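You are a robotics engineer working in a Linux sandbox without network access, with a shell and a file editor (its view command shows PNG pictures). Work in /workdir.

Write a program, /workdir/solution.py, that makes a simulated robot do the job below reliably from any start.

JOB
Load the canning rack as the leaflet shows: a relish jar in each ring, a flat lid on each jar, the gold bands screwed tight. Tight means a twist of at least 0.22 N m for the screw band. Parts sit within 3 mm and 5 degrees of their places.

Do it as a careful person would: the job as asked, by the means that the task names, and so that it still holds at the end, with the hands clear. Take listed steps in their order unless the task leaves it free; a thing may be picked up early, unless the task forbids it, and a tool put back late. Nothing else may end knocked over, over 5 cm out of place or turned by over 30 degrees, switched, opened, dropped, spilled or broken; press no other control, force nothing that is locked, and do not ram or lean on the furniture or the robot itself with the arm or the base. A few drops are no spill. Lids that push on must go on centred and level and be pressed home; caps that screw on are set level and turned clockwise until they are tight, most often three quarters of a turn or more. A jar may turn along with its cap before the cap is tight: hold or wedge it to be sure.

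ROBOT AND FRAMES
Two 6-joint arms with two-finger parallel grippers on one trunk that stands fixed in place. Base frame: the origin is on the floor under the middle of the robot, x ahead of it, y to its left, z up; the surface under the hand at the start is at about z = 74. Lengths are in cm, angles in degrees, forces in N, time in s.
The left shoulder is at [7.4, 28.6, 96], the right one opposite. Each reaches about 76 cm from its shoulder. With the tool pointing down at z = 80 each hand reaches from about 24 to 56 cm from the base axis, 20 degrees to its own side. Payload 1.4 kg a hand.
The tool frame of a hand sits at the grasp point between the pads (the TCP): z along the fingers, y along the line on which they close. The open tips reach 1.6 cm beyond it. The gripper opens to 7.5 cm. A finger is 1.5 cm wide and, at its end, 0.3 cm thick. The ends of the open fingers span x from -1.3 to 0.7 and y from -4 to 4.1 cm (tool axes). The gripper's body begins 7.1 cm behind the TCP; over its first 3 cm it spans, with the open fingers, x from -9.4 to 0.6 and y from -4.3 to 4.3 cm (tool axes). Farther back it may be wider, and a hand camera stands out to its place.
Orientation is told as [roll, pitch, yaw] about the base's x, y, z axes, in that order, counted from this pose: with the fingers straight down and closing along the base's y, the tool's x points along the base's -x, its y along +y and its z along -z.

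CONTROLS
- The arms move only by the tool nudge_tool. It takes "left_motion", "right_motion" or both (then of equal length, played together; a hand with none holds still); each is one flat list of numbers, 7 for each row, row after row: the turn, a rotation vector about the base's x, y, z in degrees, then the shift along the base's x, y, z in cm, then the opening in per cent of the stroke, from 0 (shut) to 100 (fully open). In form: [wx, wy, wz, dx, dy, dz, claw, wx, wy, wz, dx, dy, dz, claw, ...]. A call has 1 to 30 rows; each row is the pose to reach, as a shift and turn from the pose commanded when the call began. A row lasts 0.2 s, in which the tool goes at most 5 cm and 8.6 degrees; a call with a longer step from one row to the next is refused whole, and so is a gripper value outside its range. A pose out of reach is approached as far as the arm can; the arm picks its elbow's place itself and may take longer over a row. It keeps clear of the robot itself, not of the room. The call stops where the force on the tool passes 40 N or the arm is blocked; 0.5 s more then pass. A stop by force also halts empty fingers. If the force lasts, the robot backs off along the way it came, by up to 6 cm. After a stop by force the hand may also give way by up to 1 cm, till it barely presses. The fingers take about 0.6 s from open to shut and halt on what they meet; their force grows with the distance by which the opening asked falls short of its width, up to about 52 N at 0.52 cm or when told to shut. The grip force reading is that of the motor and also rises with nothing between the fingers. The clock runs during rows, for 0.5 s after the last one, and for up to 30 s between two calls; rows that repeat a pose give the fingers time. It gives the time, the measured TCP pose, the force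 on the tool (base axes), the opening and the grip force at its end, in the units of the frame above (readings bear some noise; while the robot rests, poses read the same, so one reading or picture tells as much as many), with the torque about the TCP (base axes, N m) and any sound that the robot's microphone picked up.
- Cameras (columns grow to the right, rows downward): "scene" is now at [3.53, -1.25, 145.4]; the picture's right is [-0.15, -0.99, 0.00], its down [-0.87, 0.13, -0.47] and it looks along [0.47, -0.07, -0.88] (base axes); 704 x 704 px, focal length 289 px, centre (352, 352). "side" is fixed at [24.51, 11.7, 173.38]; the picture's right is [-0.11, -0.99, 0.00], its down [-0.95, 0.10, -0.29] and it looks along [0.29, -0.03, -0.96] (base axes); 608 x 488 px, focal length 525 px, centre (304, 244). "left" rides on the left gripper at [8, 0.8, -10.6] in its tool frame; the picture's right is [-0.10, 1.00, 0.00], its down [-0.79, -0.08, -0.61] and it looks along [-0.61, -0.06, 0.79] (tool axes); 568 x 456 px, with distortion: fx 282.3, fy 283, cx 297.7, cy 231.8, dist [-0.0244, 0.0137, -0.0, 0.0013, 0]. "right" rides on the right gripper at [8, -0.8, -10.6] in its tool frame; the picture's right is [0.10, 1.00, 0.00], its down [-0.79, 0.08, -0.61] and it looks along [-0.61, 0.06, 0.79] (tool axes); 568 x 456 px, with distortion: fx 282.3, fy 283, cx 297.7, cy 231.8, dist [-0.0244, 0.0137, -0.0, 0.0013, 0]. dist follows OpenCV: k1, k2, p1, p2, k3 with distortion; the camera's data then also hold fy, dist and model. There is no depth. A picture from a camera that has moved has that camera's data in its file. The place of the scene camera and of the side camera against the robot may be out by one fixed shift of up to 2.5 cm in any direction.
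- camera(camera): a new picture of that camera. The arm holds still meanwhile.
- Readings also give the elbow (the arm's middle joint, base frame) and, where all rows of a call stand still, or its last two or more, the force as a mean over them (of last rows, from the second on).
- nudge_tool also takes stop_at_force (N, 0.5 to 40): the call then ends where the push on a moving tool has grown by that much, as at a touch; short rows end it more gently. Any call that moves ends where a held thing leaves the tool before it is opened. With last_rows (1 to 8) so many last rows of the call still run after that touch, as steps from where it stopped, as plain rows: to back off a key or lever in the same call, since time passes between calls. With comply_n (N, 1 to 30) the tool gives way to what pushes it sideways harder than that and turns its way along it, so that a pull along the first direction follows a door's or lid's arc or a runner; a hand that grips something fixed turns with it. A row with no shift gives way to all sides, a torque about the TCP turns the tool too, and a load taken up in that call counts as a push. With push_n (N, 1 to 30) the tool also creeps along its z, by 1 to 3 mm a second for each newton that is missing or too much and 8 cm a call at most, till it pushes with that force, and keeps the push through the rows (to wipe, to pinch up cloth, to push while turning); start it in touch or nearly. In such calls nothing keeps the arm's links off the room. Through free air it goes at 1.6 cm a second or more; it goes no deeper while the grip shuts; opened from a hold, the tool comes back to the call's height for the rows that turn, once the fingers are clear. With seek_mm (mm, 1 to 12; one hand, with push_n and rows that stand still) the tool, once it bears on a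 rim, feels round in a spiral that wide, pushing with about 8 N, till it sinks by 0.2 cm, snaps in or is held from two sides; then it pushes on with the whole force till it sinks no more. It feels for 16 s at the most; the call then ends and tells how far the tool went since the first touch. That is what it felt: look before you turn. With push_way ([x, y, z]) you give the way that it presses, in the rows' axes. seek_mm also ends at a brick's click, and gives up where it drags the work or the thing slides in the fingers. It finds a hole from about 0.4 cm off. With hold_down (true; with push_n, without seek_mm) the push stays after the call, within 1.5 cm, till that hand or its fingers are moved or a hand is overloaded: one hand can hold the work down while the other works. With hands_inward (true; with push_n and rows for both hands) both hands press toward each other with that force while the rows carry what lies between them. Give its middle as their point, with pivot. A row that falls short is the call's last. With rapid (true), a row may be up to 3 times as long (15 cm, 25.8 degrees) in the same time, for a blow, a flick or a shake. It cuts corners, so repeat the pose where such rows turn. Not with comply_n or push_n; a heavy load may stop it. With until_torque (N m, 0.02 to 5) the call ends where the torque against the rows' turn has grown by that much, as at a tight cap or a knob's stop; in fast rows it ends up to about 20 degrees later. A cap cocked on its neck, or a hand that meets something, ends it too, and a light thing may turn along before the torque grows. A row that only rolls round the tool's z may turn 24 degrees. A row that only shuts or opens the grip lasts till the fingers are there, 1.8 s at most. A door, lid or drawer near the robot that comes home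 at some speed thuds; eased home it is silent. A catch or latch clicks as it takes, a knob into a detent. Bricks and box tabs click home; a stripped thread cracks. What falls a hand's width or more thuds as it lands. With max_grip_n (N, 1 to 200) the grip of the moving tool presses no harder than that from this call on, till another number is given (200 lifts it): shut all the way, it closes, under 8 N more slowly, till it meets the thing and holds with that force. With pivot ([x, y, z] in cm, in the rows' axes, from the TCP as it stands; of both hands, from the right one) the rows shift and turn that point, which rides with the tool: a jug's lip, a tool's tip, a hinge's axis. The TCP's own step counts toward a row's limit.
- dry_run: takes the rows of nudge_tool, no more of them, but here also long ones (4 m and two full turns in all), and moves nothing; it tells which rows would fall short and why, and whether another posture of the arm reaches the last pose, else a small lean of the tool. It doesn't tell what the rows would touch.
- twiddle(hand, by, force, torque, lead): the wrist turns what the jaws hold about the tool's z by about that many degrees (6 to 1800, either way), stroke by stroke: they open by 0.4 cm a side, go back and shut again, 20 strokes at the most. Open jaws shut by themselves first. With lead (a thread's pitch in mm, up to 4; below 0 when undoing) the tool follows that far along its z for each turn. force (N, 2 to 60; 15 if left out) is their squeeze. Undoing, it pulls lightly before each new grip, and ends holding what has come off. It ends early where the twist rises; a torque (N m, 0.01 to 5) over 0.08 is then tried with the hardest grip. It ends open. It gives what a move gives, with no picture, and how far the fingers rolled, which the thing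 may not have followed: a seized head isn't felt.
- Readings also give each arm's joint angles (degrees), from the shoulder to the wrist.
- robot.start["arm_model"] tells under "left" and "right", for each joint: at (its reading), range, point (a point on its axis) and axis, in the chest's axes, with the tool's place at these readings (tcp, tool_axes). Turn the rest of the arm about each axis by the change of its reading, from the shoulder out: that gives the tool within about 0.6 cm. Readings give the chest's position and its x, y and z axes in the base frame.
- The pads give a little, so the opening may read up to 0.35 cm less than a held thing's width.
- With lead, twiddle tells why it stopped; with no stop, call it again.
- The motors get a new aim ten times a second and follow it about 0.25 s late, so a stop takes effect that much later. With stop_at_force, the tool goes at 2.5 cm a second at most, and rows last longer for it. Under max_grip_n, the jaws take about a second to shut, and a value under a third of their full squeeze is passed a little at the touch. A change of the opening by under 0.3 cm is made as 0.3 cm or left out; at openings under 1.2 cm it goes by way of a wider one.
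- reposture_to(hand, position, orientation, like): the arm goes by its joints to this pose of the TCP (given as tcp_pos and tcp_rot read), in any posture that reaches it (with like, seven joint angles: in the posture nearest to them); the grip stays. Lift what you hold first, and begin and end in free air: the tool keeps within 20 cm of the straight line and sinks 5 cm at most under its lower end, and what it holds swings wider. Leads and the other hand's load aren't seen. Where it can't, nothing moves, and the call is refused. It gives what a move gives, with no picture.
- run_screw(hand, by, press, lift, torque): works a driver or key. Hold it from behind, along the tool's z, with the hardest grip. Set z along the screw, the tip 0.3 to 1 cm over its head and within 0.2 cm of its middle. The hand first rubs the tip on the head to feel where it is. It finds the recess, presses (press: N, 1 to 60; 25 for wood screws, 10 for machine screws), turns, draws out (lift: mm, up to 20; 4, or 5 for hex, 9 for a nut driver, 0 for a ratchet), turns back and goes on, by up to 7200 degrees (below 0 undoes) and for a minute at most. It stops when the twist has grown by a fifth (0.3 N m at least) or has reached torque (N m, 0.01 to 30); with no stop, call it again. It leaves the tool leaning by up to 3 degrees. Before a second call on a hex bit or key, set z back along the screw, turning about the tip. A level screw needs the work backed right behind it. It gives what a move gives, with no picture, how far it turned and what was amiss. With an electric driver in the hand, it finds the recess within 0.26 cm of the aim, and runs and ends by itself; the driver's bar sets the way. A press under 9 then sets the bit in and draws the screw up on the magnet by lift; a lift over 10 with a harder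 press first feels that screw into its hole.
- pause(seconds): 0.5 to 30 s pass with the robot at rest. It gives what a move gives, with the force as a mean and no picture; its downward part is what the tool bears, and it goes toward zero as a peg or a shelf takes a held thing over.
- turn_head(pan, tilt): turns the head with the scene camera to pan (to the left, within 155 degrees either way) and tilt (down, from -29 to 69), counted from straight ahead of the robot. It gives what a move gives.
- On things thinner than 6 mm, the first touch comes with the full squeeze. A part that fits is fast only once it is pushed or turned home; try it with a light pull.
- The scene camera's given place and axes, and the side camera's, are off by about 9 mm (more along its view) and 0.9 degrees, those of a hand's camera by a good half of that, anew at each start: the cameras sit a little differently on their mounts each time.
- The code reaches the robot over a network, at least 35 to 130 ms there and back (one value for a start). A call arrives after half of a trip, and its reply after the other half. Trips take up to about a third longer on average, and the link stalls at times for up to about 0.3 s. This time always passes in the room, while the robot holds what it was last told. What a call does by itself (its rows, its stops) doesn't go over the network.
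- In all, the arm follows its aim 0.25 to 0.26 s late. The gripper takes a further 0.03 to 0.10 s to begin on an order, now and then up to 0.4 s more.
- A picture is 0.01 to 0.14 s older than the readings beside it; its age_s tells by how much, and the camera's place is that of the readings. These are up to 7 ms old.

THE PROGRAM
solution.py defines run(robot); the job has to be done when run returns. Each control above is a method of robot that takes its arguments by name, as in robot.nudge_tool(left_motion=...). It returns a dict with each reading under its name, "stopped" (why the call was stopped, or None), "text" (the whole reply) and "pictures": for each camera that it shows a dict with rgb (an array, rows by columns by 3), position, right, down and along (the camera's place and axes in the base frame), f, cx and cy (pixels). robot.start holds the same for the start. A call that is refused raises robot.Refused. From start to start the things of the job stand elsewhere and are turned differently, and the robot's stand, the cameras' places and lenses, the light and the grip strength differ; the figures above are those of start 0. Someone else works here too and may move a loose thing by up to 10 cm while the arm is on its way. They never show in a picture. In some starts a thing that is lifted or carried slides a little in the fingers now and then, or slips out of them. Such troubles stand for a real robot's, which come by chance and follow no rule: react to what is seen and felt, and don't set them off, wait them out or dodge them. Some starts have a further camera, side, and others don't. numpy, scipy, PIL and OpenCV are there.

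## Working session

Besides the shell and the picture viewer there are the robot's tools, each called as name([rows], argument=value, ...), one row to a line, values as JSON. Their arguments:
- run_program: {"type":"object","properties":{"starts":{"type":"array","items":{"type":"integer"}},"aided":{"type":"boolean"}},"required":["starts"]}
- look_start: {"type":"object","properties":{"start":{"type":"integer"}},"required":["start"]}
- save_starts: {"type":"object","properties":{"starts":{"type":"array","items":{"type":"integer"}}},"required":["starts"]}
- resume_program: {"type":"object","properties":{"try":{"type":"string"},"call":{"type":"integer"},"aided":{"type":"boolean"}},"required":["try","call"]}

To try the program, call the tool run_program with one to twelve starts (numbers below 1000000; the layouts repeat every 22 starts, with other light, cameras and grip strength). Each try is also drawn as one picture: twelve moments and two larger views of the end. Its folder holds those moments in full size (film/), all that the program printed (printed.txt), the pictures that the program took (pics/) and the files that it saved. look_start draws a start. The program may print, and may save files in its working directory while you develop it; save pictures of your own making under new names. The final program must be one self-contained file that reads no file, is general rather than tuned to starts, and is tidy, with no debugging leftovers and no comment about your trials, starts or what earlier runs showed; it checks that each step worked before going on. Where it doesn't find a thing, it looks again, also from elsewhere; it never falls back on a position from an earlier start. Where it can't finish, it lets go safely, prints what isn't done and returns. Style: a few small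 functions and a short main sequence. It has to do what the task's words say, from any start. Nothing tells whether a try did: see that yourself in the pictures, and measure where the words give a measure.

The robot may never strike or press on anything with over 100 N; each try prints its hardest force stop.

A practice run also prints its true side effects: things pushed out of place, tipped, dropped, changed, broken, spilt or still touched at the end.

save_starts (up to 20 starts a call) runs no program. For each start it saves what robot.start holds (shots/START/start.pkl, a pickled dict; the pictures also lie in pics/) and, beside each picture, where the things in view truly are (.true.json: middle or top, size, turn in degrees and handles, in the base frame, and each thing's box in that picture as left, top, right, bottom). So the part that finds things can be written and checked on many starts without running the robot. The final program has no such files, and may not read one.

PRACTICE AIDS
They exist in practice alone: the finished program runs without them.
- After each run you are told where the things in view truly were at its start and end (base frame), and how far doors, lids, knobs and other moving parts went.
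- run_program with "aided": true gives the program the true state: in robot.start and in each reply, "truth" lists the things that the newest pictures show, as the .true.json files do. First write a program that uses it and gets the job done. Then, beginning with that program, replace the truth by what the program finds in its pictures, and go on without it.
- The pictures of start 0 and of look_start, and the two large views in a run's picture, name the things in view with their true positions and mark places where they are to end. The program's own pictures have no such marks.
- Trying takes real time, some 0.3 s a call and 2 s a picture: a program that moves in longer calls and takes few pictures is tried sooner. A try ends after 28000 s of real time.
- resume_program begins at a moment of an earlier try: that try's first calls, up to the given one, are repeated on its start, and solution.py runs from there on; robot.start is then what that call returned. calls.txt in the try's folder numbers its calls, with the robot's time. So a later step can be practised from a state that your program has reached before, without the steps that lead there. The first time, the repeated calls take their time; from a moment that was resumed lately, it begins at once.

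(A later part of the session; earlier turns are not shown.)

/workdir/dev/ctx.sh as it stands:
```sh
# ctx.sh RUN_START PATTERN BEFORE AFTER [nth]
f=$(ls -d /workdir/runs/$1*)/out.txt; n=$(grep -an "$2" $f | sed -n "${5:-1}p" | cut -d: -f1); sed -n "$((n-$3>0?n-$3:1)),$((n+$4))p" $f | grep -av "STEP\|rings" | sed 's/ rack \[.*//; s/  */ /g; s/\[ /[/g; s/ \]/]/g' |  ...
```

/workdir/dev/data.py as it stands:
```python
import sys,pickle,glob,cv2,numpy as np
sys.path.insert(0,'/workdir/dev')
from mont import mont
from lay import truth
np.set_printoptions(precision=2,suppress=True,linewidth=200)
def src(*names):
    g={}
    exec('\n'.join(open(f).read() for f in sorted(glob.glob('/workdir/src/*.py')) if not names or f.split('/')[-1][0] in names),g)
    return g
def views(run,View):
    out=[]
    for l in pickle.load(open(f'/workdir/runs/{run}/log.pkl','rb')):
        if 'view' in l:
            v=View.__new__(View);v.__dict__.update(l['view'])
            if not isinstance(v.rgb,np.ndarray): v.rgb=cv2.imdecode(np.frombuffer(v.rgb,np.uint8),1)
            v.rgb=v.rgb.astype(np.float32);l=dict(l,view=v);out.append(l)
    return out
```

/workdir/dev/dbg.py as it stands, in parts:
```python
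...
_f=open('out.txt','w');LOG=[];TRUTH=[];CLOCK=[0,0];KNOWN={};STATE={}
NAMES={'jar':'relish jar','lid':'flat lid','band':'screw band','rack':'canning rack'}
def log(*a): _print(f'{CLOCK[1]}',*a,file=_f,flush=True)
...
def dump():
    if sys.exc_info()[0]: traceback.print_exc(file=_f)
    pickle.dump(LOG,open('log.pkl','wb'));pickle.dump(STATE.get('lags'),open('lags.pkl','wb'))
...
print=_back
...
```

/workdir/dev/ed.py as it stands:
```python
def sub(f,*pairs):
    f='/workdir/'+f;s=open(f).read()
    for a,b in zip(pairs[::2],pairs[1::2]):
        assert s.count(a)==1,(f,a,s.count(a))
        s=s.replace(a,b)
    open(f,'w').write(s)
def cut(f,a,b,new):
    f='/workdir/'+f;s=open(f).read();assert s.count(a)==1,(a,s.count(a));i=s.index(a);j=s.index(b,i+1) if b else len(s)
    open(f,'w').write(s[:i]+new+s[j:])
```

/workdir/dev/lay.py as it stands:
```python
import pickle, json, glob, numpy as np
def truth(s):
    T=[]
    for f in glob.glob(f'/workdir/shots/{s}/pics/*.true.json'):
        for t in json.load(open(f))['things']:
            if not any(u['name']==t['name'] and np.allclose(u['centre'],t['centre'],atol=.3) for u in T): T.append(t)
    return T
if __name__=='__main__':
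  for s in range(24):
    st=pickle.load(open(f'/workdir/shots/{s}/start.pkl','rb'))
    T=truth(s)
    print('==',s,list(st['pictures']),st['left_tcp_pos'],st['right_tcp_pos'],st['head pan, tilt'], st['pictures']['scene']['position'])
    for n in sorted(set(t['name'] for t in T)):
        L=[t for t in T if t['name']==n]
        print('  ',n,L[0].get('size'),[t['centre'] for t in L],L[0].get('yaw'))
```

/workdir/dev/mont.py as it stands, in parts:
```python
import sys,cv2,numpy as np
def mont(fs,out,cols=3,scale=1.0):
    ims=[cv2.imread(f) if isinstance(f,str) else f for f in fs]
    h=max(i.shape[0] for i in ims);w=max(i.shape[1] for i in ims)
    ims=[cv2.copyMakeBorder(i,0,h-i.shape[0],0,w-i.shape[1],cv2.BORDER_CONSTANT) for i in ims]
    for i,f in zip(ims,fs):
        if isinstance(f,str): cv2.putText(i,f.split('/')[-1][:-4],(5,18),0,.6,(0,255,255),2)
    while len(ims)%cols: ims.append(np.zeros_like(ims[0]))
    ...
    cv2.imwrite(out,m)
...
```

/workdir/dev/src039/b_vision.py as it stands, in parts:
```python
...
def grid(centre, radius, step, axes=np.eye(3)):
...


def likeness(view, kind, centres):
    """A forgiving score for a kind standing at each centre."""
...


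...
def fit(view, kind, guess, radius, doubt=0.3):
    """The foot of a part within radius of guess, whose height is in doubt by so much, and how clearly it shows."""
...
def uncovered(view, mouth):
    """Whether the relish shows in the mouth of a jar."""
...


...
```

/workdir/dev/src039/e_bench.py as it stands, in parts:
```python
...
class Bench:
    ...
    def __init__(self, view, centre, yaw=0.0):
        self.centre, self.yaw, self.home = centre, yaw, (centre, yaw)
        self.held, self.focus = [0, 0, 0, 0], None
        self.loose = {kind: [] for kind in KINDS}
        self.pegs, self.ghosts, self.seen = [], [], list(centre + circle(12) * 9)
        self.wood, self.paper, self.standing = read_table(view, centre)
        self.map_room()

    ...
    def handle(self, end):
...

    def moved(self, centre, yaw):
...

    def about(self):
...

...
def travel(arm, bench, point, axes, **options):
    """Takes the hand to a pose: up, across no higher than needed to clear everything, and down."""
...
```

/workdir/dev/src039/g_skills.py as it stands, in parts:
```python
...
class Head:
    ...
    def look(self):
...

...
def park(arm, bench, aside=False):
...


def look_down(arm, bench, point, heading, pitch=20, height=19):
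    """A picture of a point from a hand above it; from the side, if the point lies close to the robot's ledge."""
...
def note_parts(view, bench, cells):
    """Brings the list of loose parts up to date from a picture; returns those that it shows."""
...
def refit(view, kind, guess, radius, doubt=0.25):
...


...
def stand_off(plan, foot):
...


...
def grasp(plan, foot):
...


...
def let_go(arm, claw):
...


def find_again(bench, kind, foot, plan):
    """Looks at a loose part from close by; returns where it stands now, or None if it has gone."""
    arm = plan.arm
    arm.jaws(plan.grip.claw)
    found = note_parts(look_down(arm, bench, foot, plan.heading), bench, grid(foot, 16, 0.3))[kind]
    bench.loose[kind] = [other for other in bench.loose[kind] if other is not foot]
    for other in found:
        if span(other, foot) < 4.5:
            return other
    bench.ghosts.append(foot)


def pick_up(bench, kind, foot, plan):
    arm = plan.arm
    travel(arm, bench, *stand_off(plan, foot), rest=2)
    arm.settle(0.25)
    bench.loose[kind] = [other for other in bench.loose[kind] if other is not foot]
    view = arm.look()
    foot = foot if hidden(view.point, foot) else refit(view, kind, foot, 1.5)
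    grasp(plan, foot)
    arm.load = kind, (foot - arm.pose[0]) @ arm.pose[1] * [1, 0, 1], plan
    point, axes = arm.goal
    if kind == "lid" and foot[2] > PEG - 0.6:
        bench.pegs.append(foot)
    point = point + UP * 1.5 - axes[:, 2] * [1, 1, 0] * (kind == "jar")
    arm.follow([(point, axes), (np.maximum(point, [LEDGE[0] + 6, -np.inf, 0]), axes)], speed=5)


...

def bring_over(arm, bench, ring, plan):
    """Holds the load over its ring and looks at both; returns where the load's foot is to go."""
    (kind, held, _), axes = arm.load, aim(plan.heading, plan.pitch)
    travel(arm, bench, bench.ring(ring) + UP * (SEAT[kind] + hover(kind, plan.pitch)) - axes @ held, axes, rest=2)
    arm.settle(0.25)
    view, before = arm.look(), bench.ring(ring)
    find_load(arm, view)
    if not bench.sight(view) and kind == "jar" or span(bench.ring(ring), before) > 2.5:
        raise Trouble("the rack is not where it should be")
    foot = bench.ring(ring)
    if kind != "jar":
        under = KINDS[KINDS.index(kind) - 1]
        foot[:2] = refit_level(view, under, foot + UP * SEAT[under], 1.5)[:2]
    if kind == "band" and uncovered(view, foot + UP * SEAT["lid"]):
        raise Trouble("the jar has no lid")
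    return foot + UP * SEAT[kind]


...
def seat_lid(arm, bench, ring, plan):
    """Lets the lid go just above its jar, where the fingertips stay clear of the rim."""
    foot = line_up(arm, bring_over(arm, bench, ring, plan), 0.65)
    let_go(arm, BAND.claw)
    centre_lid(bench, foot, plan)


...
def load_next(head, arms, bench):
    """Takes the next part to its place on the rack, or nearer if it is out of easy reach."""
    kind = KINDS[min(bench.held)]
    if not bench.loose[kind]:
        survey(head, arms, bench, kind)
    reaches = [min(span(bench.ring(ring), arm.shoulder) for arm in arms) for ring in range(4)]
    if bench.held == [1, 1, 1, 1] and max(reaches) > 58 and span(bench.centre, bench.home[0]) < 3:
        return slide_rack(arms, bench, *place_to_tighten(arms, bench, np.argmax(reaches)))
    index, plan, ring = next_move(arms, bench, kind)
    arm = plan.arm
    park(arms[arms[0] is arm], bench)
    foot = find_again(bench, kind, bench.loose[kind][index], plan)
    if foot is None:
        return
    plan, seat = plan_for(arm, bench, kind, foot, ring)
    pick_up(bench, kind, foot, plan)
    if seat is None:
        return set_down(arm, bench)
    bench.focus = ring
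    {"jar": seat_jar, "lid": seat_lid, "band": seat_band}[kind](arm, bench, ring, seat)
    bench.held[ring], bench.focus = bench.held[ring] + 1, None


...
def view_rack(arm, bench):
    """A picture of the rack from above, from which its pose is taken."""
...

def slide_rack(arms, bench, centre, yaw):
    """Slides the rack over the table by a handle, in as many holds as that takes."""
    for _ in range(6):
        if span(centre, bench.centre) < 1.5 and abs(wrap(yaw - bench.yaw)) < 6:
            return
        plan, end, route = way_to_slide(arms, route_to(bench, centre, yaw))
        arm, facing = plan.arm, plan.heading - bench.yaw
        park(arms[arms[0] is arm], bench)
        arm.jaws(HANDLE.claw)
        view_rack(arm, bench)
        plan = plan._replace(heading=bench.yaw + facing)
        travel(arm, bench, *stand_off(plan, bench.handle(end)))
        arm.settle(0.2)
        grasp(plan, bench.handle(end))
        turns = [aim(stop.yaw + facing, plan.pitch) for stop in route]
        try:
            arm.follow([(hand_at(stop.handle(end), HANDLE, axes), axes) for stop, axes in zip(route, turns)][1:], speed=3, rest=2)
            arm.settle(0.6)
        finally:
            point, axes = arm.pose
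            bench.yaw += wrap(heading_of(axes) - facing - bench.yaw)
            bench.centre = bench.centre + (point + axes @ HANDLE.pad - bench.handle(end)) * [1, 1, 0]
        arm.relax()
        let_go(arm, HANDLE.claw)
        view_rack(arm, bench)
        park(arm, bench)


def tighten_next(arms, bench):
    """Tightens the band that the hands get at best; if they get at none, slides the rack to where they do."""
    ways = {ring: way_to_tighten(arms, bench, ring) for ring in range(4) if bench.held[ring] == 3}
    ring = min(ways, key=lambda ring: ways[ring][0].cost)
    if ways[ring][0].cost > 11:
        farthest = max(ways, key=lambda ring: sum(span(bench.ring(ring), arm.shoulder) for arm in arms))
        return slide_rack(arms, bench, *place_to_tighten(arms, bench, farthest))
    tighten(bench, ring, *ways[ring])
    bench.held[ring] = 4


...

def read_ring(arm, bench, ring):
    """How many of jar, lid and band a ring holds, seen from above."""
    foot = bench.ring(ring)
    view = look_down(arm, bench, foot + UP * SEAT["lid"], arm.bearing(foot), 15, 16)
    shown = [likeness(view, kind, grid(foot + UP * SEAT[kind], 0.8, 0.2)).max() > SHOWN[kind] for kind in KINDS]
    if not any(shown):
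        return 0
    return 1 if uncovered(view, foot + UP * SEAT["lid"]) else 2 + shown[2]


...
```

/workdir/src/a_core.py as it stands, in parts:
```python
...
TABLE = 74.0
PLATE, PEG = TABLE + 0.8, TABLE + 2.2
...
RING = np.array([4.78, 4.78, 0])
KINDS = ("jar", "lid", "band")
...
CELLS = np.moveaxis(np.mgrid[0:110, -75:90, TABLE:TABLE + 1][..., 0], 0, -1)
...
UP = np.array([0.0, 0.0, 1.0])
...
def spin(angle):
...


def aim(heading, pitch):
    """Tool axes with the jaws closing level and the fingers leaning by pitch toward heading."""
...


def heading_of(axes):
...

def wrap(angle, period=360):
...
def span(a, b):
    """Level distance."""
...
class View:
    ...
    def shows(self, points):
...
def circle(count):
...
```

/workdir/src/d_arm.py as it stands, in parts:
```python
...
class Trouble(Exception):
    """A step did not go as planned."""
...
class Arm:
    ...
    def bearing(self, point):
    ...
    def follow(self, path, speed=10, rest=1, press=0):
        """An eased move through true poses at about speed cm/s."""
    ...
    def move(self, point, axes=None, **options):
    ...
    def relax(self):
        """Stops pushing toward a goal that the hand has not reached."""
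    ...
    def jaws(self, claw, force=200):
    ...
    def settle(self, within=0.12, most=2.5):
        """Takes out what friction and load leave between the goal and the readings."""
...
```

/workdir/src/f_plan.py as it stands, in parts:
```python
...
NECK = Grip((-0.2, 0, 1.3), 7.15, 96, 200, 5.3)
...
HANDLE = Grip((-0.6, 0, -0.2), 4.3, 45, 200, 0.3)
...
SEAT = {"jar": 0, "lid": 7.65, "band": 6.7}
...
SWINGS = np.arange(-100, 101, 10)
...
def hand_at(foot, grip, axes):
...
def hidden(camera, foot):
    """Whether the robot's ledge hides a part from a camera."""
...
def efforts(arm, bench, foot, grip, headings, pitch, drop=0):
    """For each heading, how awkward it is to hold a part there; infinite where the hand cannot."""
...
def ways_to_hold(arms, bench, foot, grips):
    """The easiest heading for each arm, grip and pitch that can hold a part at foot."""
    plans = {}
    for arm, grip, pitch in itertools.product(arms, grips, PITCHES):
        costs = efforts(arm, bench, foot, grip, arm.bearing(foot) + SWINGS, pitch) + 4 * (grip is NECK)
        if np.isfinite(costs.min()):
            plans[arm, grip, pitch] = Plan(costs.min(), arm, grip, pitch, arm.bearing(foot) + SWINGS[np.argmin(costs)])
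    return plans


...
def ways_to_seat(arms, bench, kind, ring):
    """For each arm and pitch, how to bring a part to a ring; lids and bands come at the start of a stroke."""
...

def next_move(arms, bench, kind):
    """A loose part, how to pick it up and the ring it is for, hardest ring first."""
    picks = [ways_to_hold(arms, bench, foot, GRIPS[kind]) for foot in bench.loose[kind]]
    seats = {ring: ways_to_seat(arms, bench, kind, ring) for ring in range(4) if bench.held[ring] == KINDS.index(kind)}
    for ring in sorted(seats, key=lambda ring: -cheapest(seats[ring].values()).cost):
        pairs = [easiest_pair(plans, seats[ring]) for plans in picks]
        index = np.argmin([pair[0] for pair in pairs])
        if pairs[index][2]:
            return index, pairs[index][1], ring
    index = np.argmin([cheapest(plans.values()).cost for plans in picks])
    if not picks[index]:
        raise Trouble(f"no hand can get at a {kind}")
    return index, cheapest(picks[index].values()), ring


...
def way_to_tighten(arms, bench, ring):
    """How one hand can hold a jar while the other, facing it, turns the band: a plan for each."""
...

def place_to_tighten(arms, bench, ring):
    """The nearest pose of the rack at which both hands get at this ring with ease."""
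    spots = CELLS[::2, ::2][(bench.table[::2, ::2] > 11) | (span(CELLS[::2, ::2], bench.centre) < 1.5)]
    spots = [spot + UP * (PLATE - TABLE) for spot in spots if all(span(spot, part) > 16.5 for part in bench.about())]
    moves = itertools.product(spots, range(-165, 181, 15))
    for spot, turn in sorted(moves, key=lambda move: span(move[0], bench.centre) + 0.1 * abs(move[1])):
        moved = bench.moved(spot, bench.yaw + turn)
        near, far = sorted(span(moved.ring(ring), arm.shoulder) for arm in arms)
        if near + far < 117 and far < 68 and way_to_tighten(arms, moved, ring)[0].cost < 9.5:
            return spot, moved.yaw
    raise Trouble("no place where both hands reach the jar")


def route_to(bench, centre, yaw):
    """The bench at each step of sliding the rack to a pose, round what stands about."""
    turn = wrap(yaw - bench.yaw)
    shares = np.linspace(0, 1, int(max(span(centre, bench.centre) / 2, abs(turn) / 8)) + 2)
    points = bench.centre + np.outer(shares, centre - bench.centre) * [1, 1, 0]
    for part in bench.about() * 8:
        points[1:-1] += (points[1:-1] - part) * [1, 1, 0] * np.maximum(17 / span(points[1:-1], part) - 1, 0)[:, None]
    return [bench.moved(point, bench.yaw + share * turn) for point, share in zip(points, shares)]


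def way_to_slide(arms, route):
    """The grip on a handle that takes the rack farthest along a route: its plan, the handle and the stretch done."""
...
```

```bash
cd /workdir/dev; python3 - <<'E'
from ed import *
# --- plans: memory of failed picks, seats passed in, robust rack poses
sub('src/e_bench.py','''        self.held, self.focus = [0, 0, 0, 0], None
''','''        self.held, self.focus, self.slides = [0, 0, 0, 0], None, 0
''','self.pegs, self.ghosts, self.seen = [], [], list(centre + circle(12) * 9)','self.pegs, self.ghosts, self.failures, self.seen = [], [], [], list(centre + circle(12) * 9)')
sub('src/f_plan.py','''        costs = efforts(arm, bench, foot, grip, arm.bearing(foot) + SWINGS, pitch) + 4 * (grip is NECK)
''','''        costs = efforts(arm, bench, foot, grip, arm.bearing(foot) + SWINGS, pitch) + 4 * (grip is NECK)
        for place, plan in bench.failures:
            if plan.arm is arm and span(place, foot) < 2:
                costs += 3 * (abs(plan.pitch - pitch) < 6) + 3 * (abs(wrap(arm.bearing(foot) + SWINGS - plan.heading)) < 25)
''','''    """The easiest heading for each arm, grip and pitch that can hold a part at foot."""''','''    """The easiest heading for each arm, grip and pitch that can hold a part at foot; what has failed there costs more."""''',
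'''def next_move(arms, bench, kind):
    """A loose part, how to pick it up and the ring it is for, hardest ring first."""''','''def next_move(arms, bench, kind, seats):
    """A loose part, how to pick it up and the ring it is for, hardest ring first."""''',
'''    seats = {ring: ways_to_seat(arms, bench, kind, ring) for ring in range(4) if bench.held[ring] == KINDS.index(kind)}
''','')
cut('src/f_plan.py','def place_to_tighten(','def route_to(','''def place_to_tighten(arms, bench, ring):
    """The nearest other pose of the rack around which both hands get at this ring with ease."""
    spots = CELLS[::2, ::2][(bench.table[::2, ::2] > 11) | (span(CELLS[::2, ::2], bench.centre) < 1.5)]
    spots = [spot + UP * (PLATE - TABLE) for spot in spots if all(span(spot, part) > 16.5 for part in bench.about())]
    moves = [move for move in itertools.product(spots, range(-165, 181, 15)) if move[1] or span(move[0], bench.centre) > 3]
    for spot, turn in sorted(moves, key=lambda move: span(move[0], bench.centre) + 0.1 * abs(move[1])):
        near, far = sorted(span(bench.moved(spot, bench.yaw + turn).ring(ring), arm.shoulder) for arm in arms)
        around = (bench.moved(spot + miss, bench.yaw + turn) for miss in circle(4) * 1.3)
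        if near + far < 116 and far < 67.5 and all(way_to_tighten(arms, moved, ring)[0].cost < 10.5 for moved in around):
            return spot, bench.yaw + turn
    raise Trouble("no place where both hands reach the jar")


''')
cut('src/g_skills.py','def slide_rack(','def tighten_next(','''def slide_rack(arms, bench, centre, yaw):
    """Slides the rack by a handle toward a pose, as far as one hold takes it; aims beyond, since the arm gives."""
    bench.slides += 1
    centre = centre + (centre - bench.centre) * [1, 1, 0] * 1.3 / max(span(centre, bench.centre), 2)
    plan, end, route = way_to_slide(arms, route_to(bench, centre, yaw))
    arm, facing = plan.arm, plan.heading - bench.yaw
    park(arms[arms[0] is arm], bench)
    arm.jaws(HANDLE.claw)
    view_rack(arm, bench)
    if span(bench.centre, route[0].centre) > 2.5:
        raise Trouble("the rack has moved")
    plan = plan._replace(heading=bench.yaw + facing)
    travel(arm, bench, *stand_off(plan, bench.handle(end)))
    arm.settle(0.2)
    grasp(plan, bench.handle(end))
    turns = [aim(stop.yaw + facing, plan.pitch) for stop in route]
    try:
        arm.follow([(hand_at(stop.handle(end), HANDLE, axes), axes) for stop, axes in zip(route, turns)][1:], speed=3, rest=2)
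        arm.settle(0.6, 5)
    finally:
        point, axes = arm.pose
        bench.yaw += wrap(heading_of(axes) - facing - bench.yaw)
        bench.centre = bench.centre + (point + axes @ HANDLE.pad - bench.handle(end)) * [1, 1, 0]
    arm.relax()
    let_go(arm, HANDLE.claw)
    view_rack(arm, bench)
    park(arm, bench)


''')
sub('src/g_skills.py','''    reaches = [min(span(bench.ring(ring), arm.shoulder) for arm in arms) for ring in range(4)]
    if bench.held == [1, 1, 1, 1] and max(reaches) > 58 and span(bench.centre, bench.home[0]) < 3:
        return slide_rack(arms, bench, *place_to_tighten(arms, bench, np.argmax(reaches)))
    index, plan, ring = next_move(arms, bench, kind)
''','''    seats = {ring: ways_to_seat(arms, bench, kind, ring) for ring in range(4) if bench.held[ring] == min(bench.held)}
    for ring in seats:
        far = min(span(bench.ring(ring), arm.shoulder) for arm in arms) > 58
        if not seats[ring] or far and kind != "jar" and bench.slides < 2:
            return slide_rack(arms, bench, *place_to_tighten(arms, bench, ring))
    index, plan, ring = next_move(arms, bench, kind, seats)
''','''    if foot is None:
        return
''','')
cut('src/g_skills.py','def find_again(','def pick_up(','''def find_again(bench, kind, foot, plan):
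    """Looks at a loose part from close by, if need be from two sides; returns where it stands now."""
    arm = plan.arm
    arm.jaws(plan.grip.claw)
    for heading in (plan.heading, arm.bearing(foot) - np.copysign(50, plan.heading - arm.bearing(foot))):
        found = note_parts(look_down(arm, bench, foot, heading), bench, grid(foot, 16, 0.3))[kind]
        for other in found:
            if span(other, foot) < 4.5:
                return other
    bench.loose[kind] = [other for other in bench.loose[kind] if other is not foot]
    bench.ghosts.append(foot)
    raise Trouble(f"the {kind} is not where it was")


''')
sub('src/g_skills.py','''    arm = plan.arm
    travel(arm, bench, *stand_off(plan, foot), rest=2)
    arm.settle(0.25)
    bench.loose[kind] = [other for other in bench.loose[kind] if other is not foot]
    view = arm.look()
    foot = foot if hidden(view.point, foot) else refit(view, kind, foot, 1.5)
    grasp(plan, foot)
''','''    arm = plan.arm
    bench.failures.append((foot, plan))
    travel(arm, bench, *stand_off(plan, foot), rest=2)
    arm.settle(0.25)
    view = arm.look()
    foot = foot if hidden(view.point, foot) else refit(view, kind, foot, 1.5)
    grasp(plan, foot)
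    bench.failures.pop()
    bench.loose[kind] = [other for other in bench.loose[kind] if span(other, foot) > 2.5]
''')
E
sh ctx.sh 039_start64 "TROUBLE the band does not" 42 12 1 | grep -v felt | cut -c1-140
```

```text
467 fit#90 body moved [-0.04 -0.02 -0.09] s0.47 err [-0.11 0.69 -0.13] t0
469 fit#91 band moved [0.02 0.04 -0.01] s0.76 err [0.06 0.86 -0.12] t0
469 fit#91 body moved [0.01 0.03 -0.06] s0.47 err [-0.1 0.72 -0.1] t0
474 fit#92 band moved [0.03 0.06 -0.02] s0.76 err [0.07 1.04 -0.17] t0
474 fit#92 body moved [0.11 0.19 -0.05] s0.47 err [0.01 0.91 -0.09] t0
474 lined jar [0.06 -0.1 0.] y-103 t0 lid [0.2 0.2 0.1] y17 t3 band [-0.1 -0.3 1.9] y-108 t0
480 line_up lag0.07
482 fit#93 band moved [-0.05 -0.07 0.] s0.83 err [0.08 0.88 -0.07] t1
482 fit#93 body moved [0.04 0.07 -0.03] s0.46 err [-0.05 0.78 -0.06] t0
482 lined jar [0.16 0.1 0.] y-103 t0 lid [0.2 0.3 0.1] y17 t3 band [-0.1 -0.2 1.8] y-108 t1
488 line_up lag0.04
490 fit#94 band moved [-0.02 -0.02 0.01] s0.83 err [0.01 0.81 -0.14] t1
490 fit#94 body moved [-0.09 -0.09 -0.06] s0.46 err [-0.14 0.69 -0.08] t0
492 fit#95 band moved [-0.04 -0.06 0.02] s0.83 err [-0.04 0.76 -0.1] t0
492 fit#95 body moved [0.04 0.02 -0.05] s0.47 err [-0.11 0.71 -0.07] t0
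492 lined jar [0.16 0.1 0.] y-103 t0 lid [0.2 0.4 0.1] y17 t4 band [-0.1 -0.1 1.8] y-108 t0
498 line_up lag0.08
501 fit#96 band moved [0.02 0.05 -0.01] s0.81 err [-0.03 0.8 -0.08] t1
501 fit#96 body moved [-0.03 0.06 -0.07] s0.46 err [-0.03 0.66 -0.06] t0
503 fit#97 band moved [0. 0.03 -0.01] s0.81 err [-0.04 0.78 -0.07] t1
503 fit#97 body moved [0.01 0.01 -0.08] s0.45 err [-0.03 0.67 -0.07] t0
503 lined jar [0.06 0.2 0.] y-103 t0 lid [0.3 0.4 0.1] y19 t5 band [0.1 -0.2 1.9] y-108 t1
509 TROUBLE the band does not go over the neck of its jar @ ['work', 'load_next', 'seat_band', 'start_band']
512 SETDOWN [57. 27. 74.] -3.3664606634298013
522 sight#98 True err [-0.11 0.52 -0.07] 0.1
524 relish 0.07
526 note#100 b(58,27)0.7 [0, 0, 1]
526 RECOVERED [3, np.int64(2), 3, 3]
526 NEXT band [57.89 26.77 74.] l p20 h-4 c0.0 ring 1
529 note#101 b(57,27)0.6 [0, 0, 1]
529 plan l p20 h-4 c0.0 -> l p20 h61 c3.9
531 fit#102 band moved [0. 0.22 -0.04] s0.89 err [-0.2 0.81 -0.04] t0
536 shut w5.69 trim[-0.1 -0.01 -0.1]
```

```bash
cd /workdir; grep -a "SEATED\| lined\|fit.*lid\|NEXT" runs/039_start64/out.txt | sed 's/ rack \[.*//; s/  */ /g; s/\[ /[/g; s/ \]/]/g' | awk '$1>120 && $1<470' | grep -a -v "band moved" | cut -c1-130 | head -60; cat dev/t52.py
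```

```text
128 NEXT lid [37.37 -1.17 76.21] l p35 h-45 c5.1 ring 3
133 fit#30 lid moved [0.16 0.16 -0.13] s0.80 err [0. 0.7 -0.17] t0
145 fit#32 lid moved [0.05 -0.01 0.] s0.67 err [0.15 0.71 -0.06] t1
150 fit#33 lid moved [0.05 -0.01 0.] s0.68 err [0.07 0.65 -0.06] t1
153 fit#34 lid moved [0.02 -0. -0.01] s0.66 err [-0. 0.56 -0.09] t0
153 lined jar [0.24 0.1 0.] y-4 t0 lid [0. 0.2 0.9] y-48 t0
156 fit#35 lid moved [0.25 1.02 0.02] s0.55 err [0.76 0.8 -0.09] t8
165 fit#36 lid moved [0.2 0.23 -0.11] s0.57 err [0.45 0.26 -0.23] t6
174 fit#37 lid moved [0. -0.03 -0.15] s0.64 err [0.5 0.33 -0.25] t5
174 SEATED jar [-0.06 -0.2 0.] y2 t0 lid [-0.4 0.4 0.1] y-39 t5
174 NEXT lid [33.89 -8.69 76.2] l p25 h-54 c4.5 ring 0
179 fit#39 lid moved [0.12 0.21 0.06] s0.89 err [0.09 0.74 0.01] t0
187 fit#41 lid moved [-0.01 -0.01 0.01] s0.77 err [-0.11 0.72 -0.02] t0
189 fit#42 lid moved [-0.02 -0.02 0.01] s0.77 err [-0.12 0.71 -0.02] t0
191 fit#43 lid moved [-0.01 -0.01 0.01] s0.77 err [-0.1 0.74 -0.01] t0
193 fit#44 lid moved [-0.02 -0.01 0.01] s0.77 err [-0.11 0.74 -0.01] t0
193 lined jar [-0.2 0.14 0.] y19 t0 lid [0.3 0. 0.8] y-29 t0
196 fit#45 lid moved [-0.69 -0.77 0.12] s0.74 err [-0.22 0.44 0.15] t4
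205 fit#46 lid moved [0.09 -0.14 0.11] s0.75 err [-0.13 0.87 0.09] t3
205 SEATED jar [0.1 0.24 0.] y20 t0 lid [0.2 -0.2 0.1] y-29 t3
205 NEXT lid [29.6 2.06 76.21] l p20 h-50 c4.1 ring 2
210 fit#48 lid moved [0.05 0.15 -0.11] s0.90 err [-0.11 0.8 -0.16] t0
218 fit#50 lid moved [-0.15 -0.13 0.11] s0.71 err [-0.09 0.61 -0.09] t1
218 lined jar [-0. -0.04 0.] y173 t0 lid [0.1 -0.1 0.8] y-29 t1
221 fit#51 lid moved [0.04 -0.04 0.06] s0.78 err [-0.02 0.6 -0.1] t0
221 SEATED jar [-0. -0.04 0.] y173 t0 lid [0.1 -0.1 -0.] y-29 t0
221 NEXT lid [26.19 -5.28 76.2] l p20 h-70 c4.3 ring 1
226 fit#53 lid moved [0.14 0.17 -0.01] s0.96 err [0.01 0.74 -0.05] t0
236 fit#55 lid moved [0.01 0.02 -0.01] s0.77 err [-0.13 0.66 -0.09] t1
238 fit#56 lid moved [0. 0.02 -0.] s0.77 err [-0.21 0.51 -0.05] t1
240 fit#57 lid moved [0. 0.02 -0.] s0.77 err [-0.22 0.5 -0.05] t1
240 lined jar [0.16 -0.1 0.] y-103 t0 lid [0.2 0.2 0.7] y18 t1
243 fit#58 lid moved [0.09 -0.04 0.29] s0.75 err [-0.18 0.42 0.08] t3
243 SEATED jar [0.06 -0.1 0.] y-103 t0 lid [0.2 0.2 0.1] y17 t3
243 NEXT band [40.49 -17.58 74.] l p30 h-54 c0.5 ring 3
253 fit#61 lid moved [-0.19 0.07 0.04] s0.57 err [0.36 0.66 -0.04] t5
262 lined jar [-0.06 -0.2 0.] y2 t0 lid [-0.4 0.4 0.1] y-39 t5 band [0.3 0. 1.8] y21 t3
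304 SEATED jar [-0.06 -0.2 0.] y-146 t0 lid [0. 0. -0.] y166 t0 band [0. 0. 0.] y141 t0
304 NEXT band [52.79 -14.75 74.] l p40 h-44 c2.1 ring 0
314 fit#68 lid moved [0.39 0.19 0.01] s0.79 err [0.13 0.93 -0.07] t3
319 lined jar [0.1 0.24 0.] y20 t0 lid [0. 0.1 -0.] y-30 t0 band [-0.1 0. 1.7] y-40 t1
355 SEATED jar [0. 0.24 0.] y108 t0 lid [0. -0.1 -0.] y58 t0 band [0. 0. 0.] y-44 t0
355 NEXT band [44.7 -33.35 74.] r p30 h-5 c0.5 ring 2
367 fit#74 lid moved [-0.25 -0.19 -0.04] s0.74 err [-0.26 0.69 -0.02] t0
378 lined jar [-0. -0.04 0.] y173 t0 lid [0.1 -0.1 -0.] y-29 t0 band [0. 0.1 1.9] y120 t0
417 SEATED jar [0.2 -0.04 0.] y22 t0 lid [0.1 0. -0.] y180 t0 band [0. 0. 0.] y-122 t0
417 NEXT band [69.44 -3.09 74.] r p49 h23 c6.6 ring 1
433 NEXT band [54. -9. 74.] l p35 h-39 c1.2 ring 1
448 NEXT band [51.45 -18.22 74.] l p45 h-57 c2.4 ring 1
460 fit#88 lid moved [0.51 0.56 0.05] s0.74 err [0.09 0.96 -0.09] t3
import re,glob,numpy as np,sys
np.set_printoptions(precision=2,suppress=True,sign=' ',floatmode='fixed')
V=lambda s:np.array(s.split(),float)
for f in sorted(glob.glob(f'/workdir/runs/{sys.argv[1]}_start*/out.txt')):
    T=open(f,errors='ignore').read()
    for b in T.split('NEXT ')[1:]:
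        if not b.startswith('lid') or 'lined' not in b: continue
        m=re.search(r'-> (\w) p(\d+) h(-?\d+)',b);h=np.radians(int(m[3]));R=np.array([[np.cos(h),np.sin(h),0],[-np.sin(h),np.cos(h),0],[0,0,1]])
        l=re.search(r'lined +jar \[(.*?)\].*?lid \[(.*?)\] y\S+ t(\d+)',b)
        if not l: continue
        r=b[l.end():]
        held=V(re.search(r'held \[(.*?)\]',b)[1])
        jb=re.search(r'body moved \[(.*?)\]',r);ld=re.search(r'lid moved \[(.*?)\].* t(\d+)',r)
        if ld: print(f[-12:-8],m[1],m[2].rjust(2),'held',held,'lined',R@V(l[2]),'jar',(R@V(jb[1]))[:2],'lid',(R@V(ld[1]))[:2],'t'+ld[2],'nudges',len(re.findall('shut',r.split('SEATED')[0].split('TROUBLE')[0])))
```

```bash
cd /workdir; awk '$1>=140 && $1<=174' runs/039_start64/out.txt | sed 's/ rack \[.*//; s/  */ /g; s/\[ /[/g; s/ \]/]/g' | cut -c1-130; cat dev/ov.py; cd dev; python3 ov.py 039_start64 34 35 36 37 57 58
```

```text
140 sight#31 True err [0.1 0.78 -0.01] 0.5
140 fit#31 jar moved [0.18 0.15 -0.01] s0.52 err [0.19 0.78 -0.03] t0
140 over: held [0.29 -0.01 1.2] target-ring [0.18 0.15 7.65]
140 line_up lag-0.07
145 fit#32 lid moved [0.05 -0.01 0.] s0.67 err [0.15 0.71 -0.06] t1
145 fit#32 body moved [-0.06 -0.05 0.02] s0.49 err [0.13 0.73 0.01] t0
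150 fit#33 lid moved [0.05 -0.01 0.] s0.68 err [0.07 0.65 -0.06] t1
150 fit#33 body moved [-0.08 -0.03 0.05] s0.49 err [0.05 0.7 0.04] t0
153 fit#34 lid moved [0.02 -0. -0.01] s0.66 err [-0. 0.56 -0.09] t0
153 fit#34 body moved [0.06 -0.21 0.] s0.48 err [0.01 0.59 -0.01] t0
153 lined jar [0.24 0.1 0.] y-4 t0 lid [0. 0.2 0.9] y-48 t0
156 fit#35 body moved [-0.21 -0.31 0.] s0.47 err [0.11 0.58 -0.01] t0
156 fit#35 lid moved [0.25 1.02 0.02] s0.55 err [0.76 0.8 -0.09] t8
162 shut w5.42 trim[0.13 -0.09 0.12]
165 fit#36 body moved [-0.15 -0.05 -0.] s0.49 err [-0.05 0.53 -0.02] t0
165 fit#36 lid moved [0.2 0.23 -0.11] s0.57 err [0.45 0.26 -0.23] t6
171 shut w5.08 trim[0.09 -0.02 0.1]
174 fit#37 body moved [0.15 0.23 0.02] s0.43 err [0.1 0.76 0.01] t0
174 fit#37 lid moved [0. -0.03 -0.15] s0.64 err [0.5 0.33 -0.25] t5
174 relish 0.02
174 SEATED jar [-0.06 -0.2 0.] y2 t0 lid [-0.4 0.4 0.1] y-39 t5
174 STEP [1, 1, 1, 2]
174 NEXT lid [33.89 -8.69 76.2] l p25 h-54 c4.5 ring 0
from data import *
globals().update(src())
def draw(v,kind,b,half=80,k=2.4,txt='',dots=True):
    u=v.project(b+UP*(4 if kind=='jar' else .5)).astype(int);im=cv2.copyMakeBorder(v.rgb[...,::-1],half,half,half,half,0)[max(u[1],0):u[1]+2*half,max(u[0],0):u[0]+2*half]
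    im=cv2.resize(np.clip(im*1.2,0,255).astype(np.uint8),None,fx=k,fy=k,interpolation=cv2.INTER_CUBIC)
    for st in OUTLINES[kind]*dots:
        for p in (astride(v,st,b[None],0)[0][0]-u+half+.5)*k: cv2.circle(im,tuple(p.astype(int)),1,(255,255,0),-1)
    cv2.putText(im,txt,(3,14),0,.5,(0,255,255),1)
    return im
if __name__=='__main__':
    ims=[];full=False
    for a in sys.argv[1:]:
        if a=='full': full=True
        elif '_' in a: L=views(a,View)
        else:
            l=L[int(a)];v=l['view']
            if full or not l['fits']:
                im=np.clip(v.rgb[...,::-1]*1.1,0,255).astype(np.uint8);im=cv2.resize(im,None,fx=.8*568/im.shape[1],fy=.8*568/im.shape[1],interpolation=cv2.INTER_AREA);cv2.putText(im,f"{a} {l['tag']}",(3,14),0,.5,(0,255,255),1);ims.append(im)
            else:
                for f in l['fits']: ims.append(draw(v,f[0],f[4],txt=f"{a} {l['tag']} {f[5]:.2f}"))
    mont(ims,'/workdir/view/a.png',4)
```

View /workdir/view/a.png

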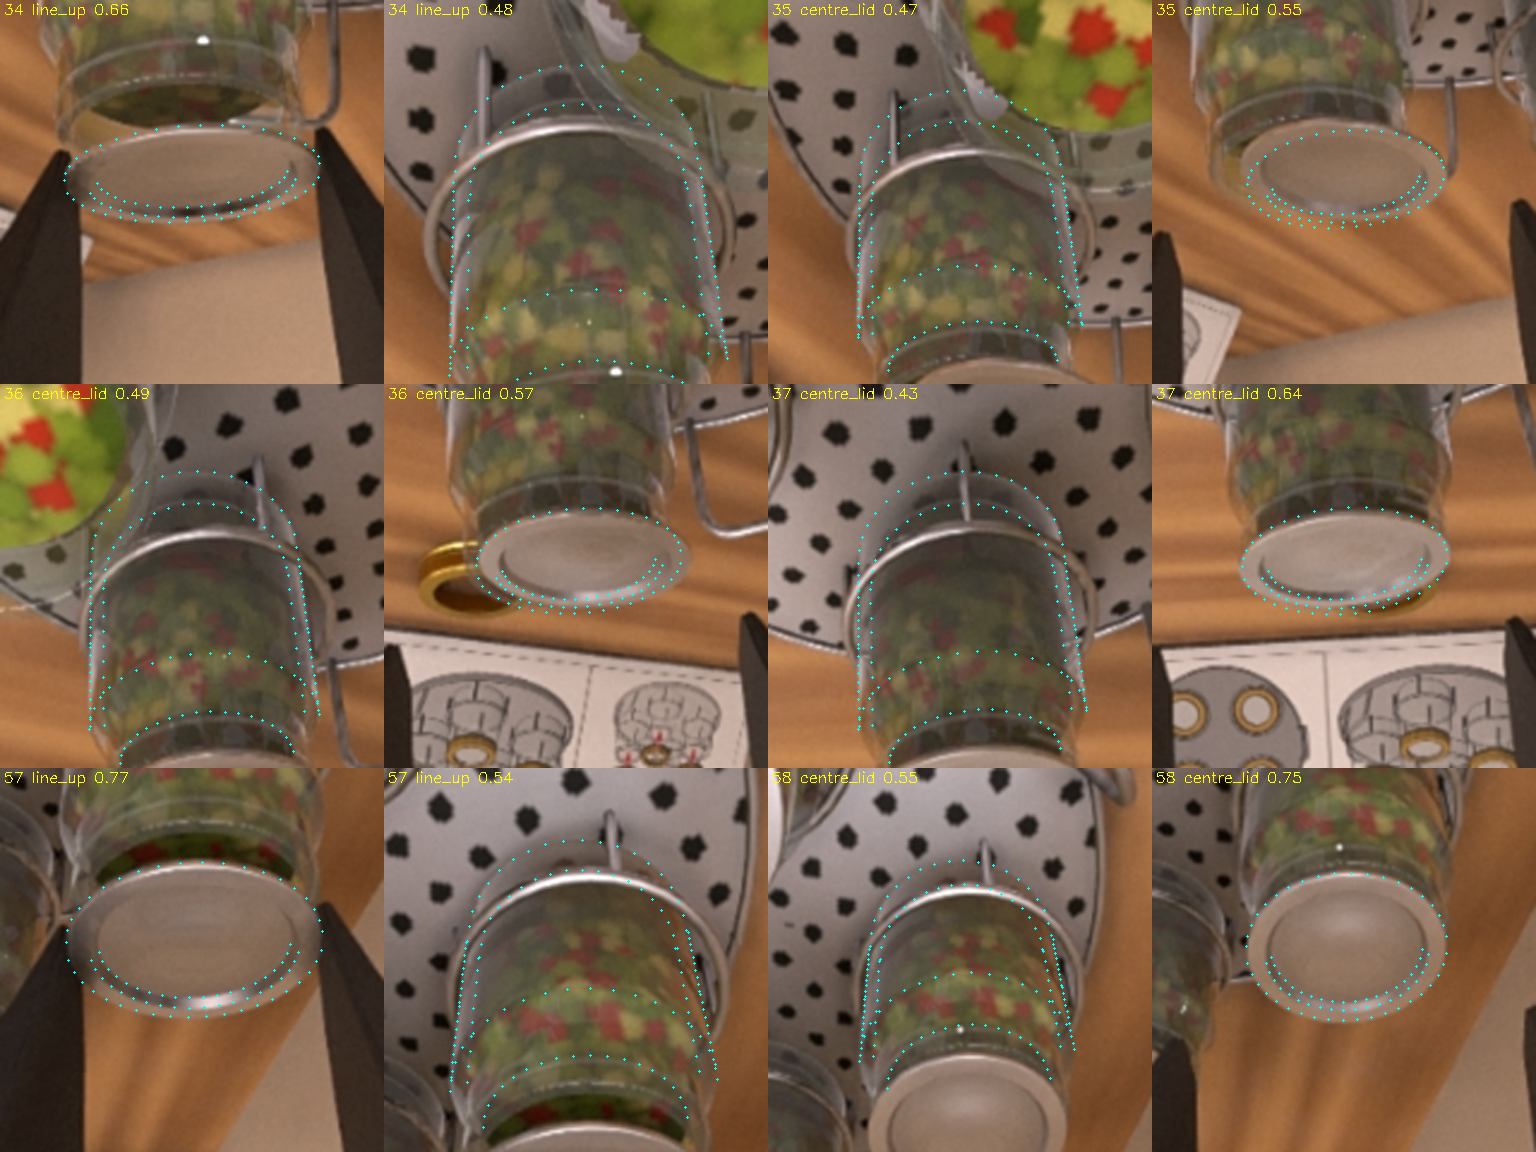

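```bash
cd /workdir/dev; cat > t66.py <<'E'
from data import *
globals().update(src())
out=[]
for run in sorted(f.split('/')[-2] for f in glob.glob('/workdir/runs/03[79]_start*/log.pkl')):
    for i,l in enumerate(views(run,View)):
        if l['tag'] not in('centre_lid','bring_over','read_ring'): continue
        v=l['view']
        if l['tag']=='read_ring':
            if not run.endswith('64') or i<95: continue
            c,y,_=l['rack'];g=c+spin(y+90)@RING+UP*SEAT['lid']
        else:
            F=[f for f in l['fits'] if f[0]=='lid' and (l['tag']=='centre_lid' or l['load'][0]=='band')]
            if not F: continue
            g=F[0][1]
        b,sb=fit(v,'body',g-UP*SEAT['lid'],.8,.2);seat=b+UP*SEAT['lid']
        a,sa=fit(v,'lid',seat,1.8,.25);a2,s2=fit(v,'lid',seat,1.8,.03)
        T=lambda n:min([t for t in l['truth'] if t['name']==n],key=lambda t:span(np.array(t['centre']),g))
        try: tl,tj=T('flat lid'),T('relish jar')
        except ValueError: continue
        d=np.subtract(tl['centre'],tj['centre']);el=np.degrees(np.arctan2(v.point[2]-g[2],span(v.point,g)))
        out.append((run,i,l['tag'],el,tl['tilt'],np.hypot(*d[:2]),span(a,seat),a[2]-seat[2],span(a2,seat),sb,s2))
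pickle.dump(out,open('/tmp/o.pkl','wb'))
for tag in('centre_lid','bring_over','read_ring'):
    O=np.array([o[3:] for o in out if o[2]==tag]);g=O[:,1]<=1
    print(tag,g.sum(),'el, tilt, true, free, dz, level, sb, sl');print(np.percentile(O[g],[0,50,75,90,97,100],axis=0) if g.any() else '');print(O[~g])
E
timeout 550 python3 t66.py
```

```text
centre_lid 53 el, tilt, true, free, dz, level, sb, sl
[[20.21  0.    0.    0.02 -0.17  0.02  0.36  0.66]
 [44.88  0.    0.    0.08 -0.01  0.06  0.51  0.78]
 [46.18  0.    0.1   0.11  0.05  0.1   0.54  0.81]
 [46.9   0.    0.1   0.14  0.08  0.13  0.56  0.85]
 [47.45  0.    0.14  0.15  0.1   0.16  0.58  0.87]
 [47.9   0.    0.14  0.24  0.14  0.19  0.59  0.92]]
[[46.69  4.    0.36  0.36 -0.08  0.44  0.5   0.72]
 [30.24  3.    0.14  0.2   0.11  0.41  0.48  0.7 ]
 [25.56  3.    0.28  0.21  0.25  0.72  0.23  0.62]
 [46.29  5.    0.4   0.54  0.21  0.47  0.58  0.52]
 [47.77  3.    0.2   0.2   0.27  0.31  0.51  0.67]
 [44.88  4.    0.42  0.45  0.24  0.65  0.53  0.66]
 [45.43  3.    0.2   0.1   0.27  0.35  0.55  0.69]
 [29.23  8.    0.89  1.05  0.02  1.07  0.47  0.55]
 [29.18  6.    0.58  0.31 -0.11  0.31  0.49  0.56]
 [29.36  5.    0.57  0.03 -0.16  0.22  0.43  0.61]
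 [38.54  4.    0.4   1.02  0.1   0.89  0.46  0.74]
 [39.58  3.    0.28  0.16  0.12  0.3   0.48  0.73]
 [45.56  3.    0.28  0.09  0.33  0.46  0.55  0.69]]
bring_over 46 el, tilt, true, free, dz, level, sb, sl
[[27.87  0.    0.    0.01 -0.14  0.01  0.31  0.69]
 [42.83  0.    0.1   0.07 -0.03  0.07  0.51  0.8 ]
 [52.08  0.    0.1   0.1  -0.    0.11  0.53  0.81]
 [53.32  0.    0.1   0.13  0.05  0.13  0.55  0.83]
 [54.17  0.    0.14  0.16  0.07  0.2   0.58  0.85]
 [57.36  0.    0.14  0.77  0.07  0.86  0.58  0.87]]
[[37.62  3.    0.28  0.26  0.24  0.58  0.41  0.66]
 [33.98  3.    0.2   0.23  0.05  0.3   0.4   0.74]
 [53.21  3.    0.2   0.22  0.1   0.18  0.51  0.76]
 [42.78  5.    0.57  0.49  0.22  0.65  0.55  0.57]
 [32.82  3.    0.28  0.31  0.03  0.33  0.44  0.79]
 [28.99  3.    0.28  0.29  0.14  0.51  0.4   0.71]
 [53.22  6.    0.71  0.41  0.28  0.56  0.52  0.55]
 [53.38  6.    0.67  0.32  0.29  0.48  0.49  0.57]
 [53.25  7.    0.82  0.8  -0.18  0.75  0.49  0.53]]
read_ring 1 el, tilt, true, free, dz, level, sb, sl
[[61.87  0.    1.7   1.65  0.11  1.71  0.53  0.79]
 [61.87  0.    1.7   1.65  0.11  1.71  0.53  0.79]
 [61.87  0.    1.7   1.65  0.11  1.71  0.53  0.79]
 [61.87  0.    1.7   1.65  0.11  1.71  0.53  0.79]
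 [61.87  0.    1.7   1.65  0.11  1.71  0.53  0.79]
 [61.87  0.    1.7   1.65  0.11  1.71  0.53  0.79]]
[[61.44  6.    0.71  0.68  0.23  0.81  0.51  0.67]
 [61.21  6.    0.67  0.7   0.09  0.72  0.5   0.66]
 [61.67  7.    0.82  0.9   0.24  1.07  0.52  0.71]]
```

```bash
cd /workdir/dev; cat > t67.py <<'E'
from data import *
globals().update(src())
out=[]
for run in sorted(f.split('/')[-2] for f in glob.glob('/workdir/runs/03[679]_start*/log.pkl')):
    n=0
    for i,l in enumerate(views(run,View)):
        if l['tag'] not in('read_ring','view_rack','find_again') or not l.get('rack'): continue
        v=l['view'];c,y,held=l['rack']
        if l['tag']=='view_rack' and held[0]>2:
            n+=1
            if n>1: continue
        for r in range(4):
            f=c+spin(y+90*r)@RING
            if not v.shows(f+circle(8)*4+UP*8).all() or span(v.point,f)>1.0*(v.point[2]-82) : continue
            if l['tag']=='find_again' and (i%3): continue
            T=[t['name'] for t in l['truth'] if span(np.array(t['centre']),f)<3.8]
            st=sum(n_ in T for n_ in('relish jar','flat lid','screw band'))
            o=[]
            for kind,radius,lifts in(('jar',.8,(0,)),('lid',2,(0,)),('band',1,(0,.6,1.2))):
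                P=np.vstack([grid(f+UP*(SEAT[kind]+z),radius,.2) for z in lifts]);s=likeness(v,kind,P);o.append(s.max())
                if kind=='lid': u=uncovered(v,P[s.argmax()])
            out.append((st,min(held[r],3),*o,u,l['tag']=='read_ring'))
O=np.array(out);O=O[(O[:,0]==O[:,1])|(O[:,6]>0)]
for st in range(4):
    s=O[:,0]==st;print(st,s.sum(),O[s,5].mean());print(np.percentile(O[s,2:5],[0,5,50,95,100],axis=0).T)
E
timeout 550 python3 t67.py
```

```text
0 6 0.0
[[ 0.07  0.07  0.1   0.14  0.15]
 [-0.14 -0.12  0.02  0.2   0.23]
 [ 0.06  0.06  0.08  0.12  0.13]]
1 88 1.0
[[0.46 0.54 0.65 0.7  0.74]
 [0.   0.15 0.27 0.36 0.4 ]
 [0.19 0.27 0.35 0.44 0.48]]
2 59 0.05084745762711865
[[0.41 0.47 0.51 0.56 0.59]
 [0.42 0.56 0.82 0.98 1.17]
 [0.32 0.34 0.4  0.45 0.47]]
3 61 0.03278688524590164
[[0.38 0.41 0.5  0.64 0.67]
 [0.42 0.54 0.63 0.8  0.88]
 [0.81 0.89 1.09 1.15 1.17]]
```

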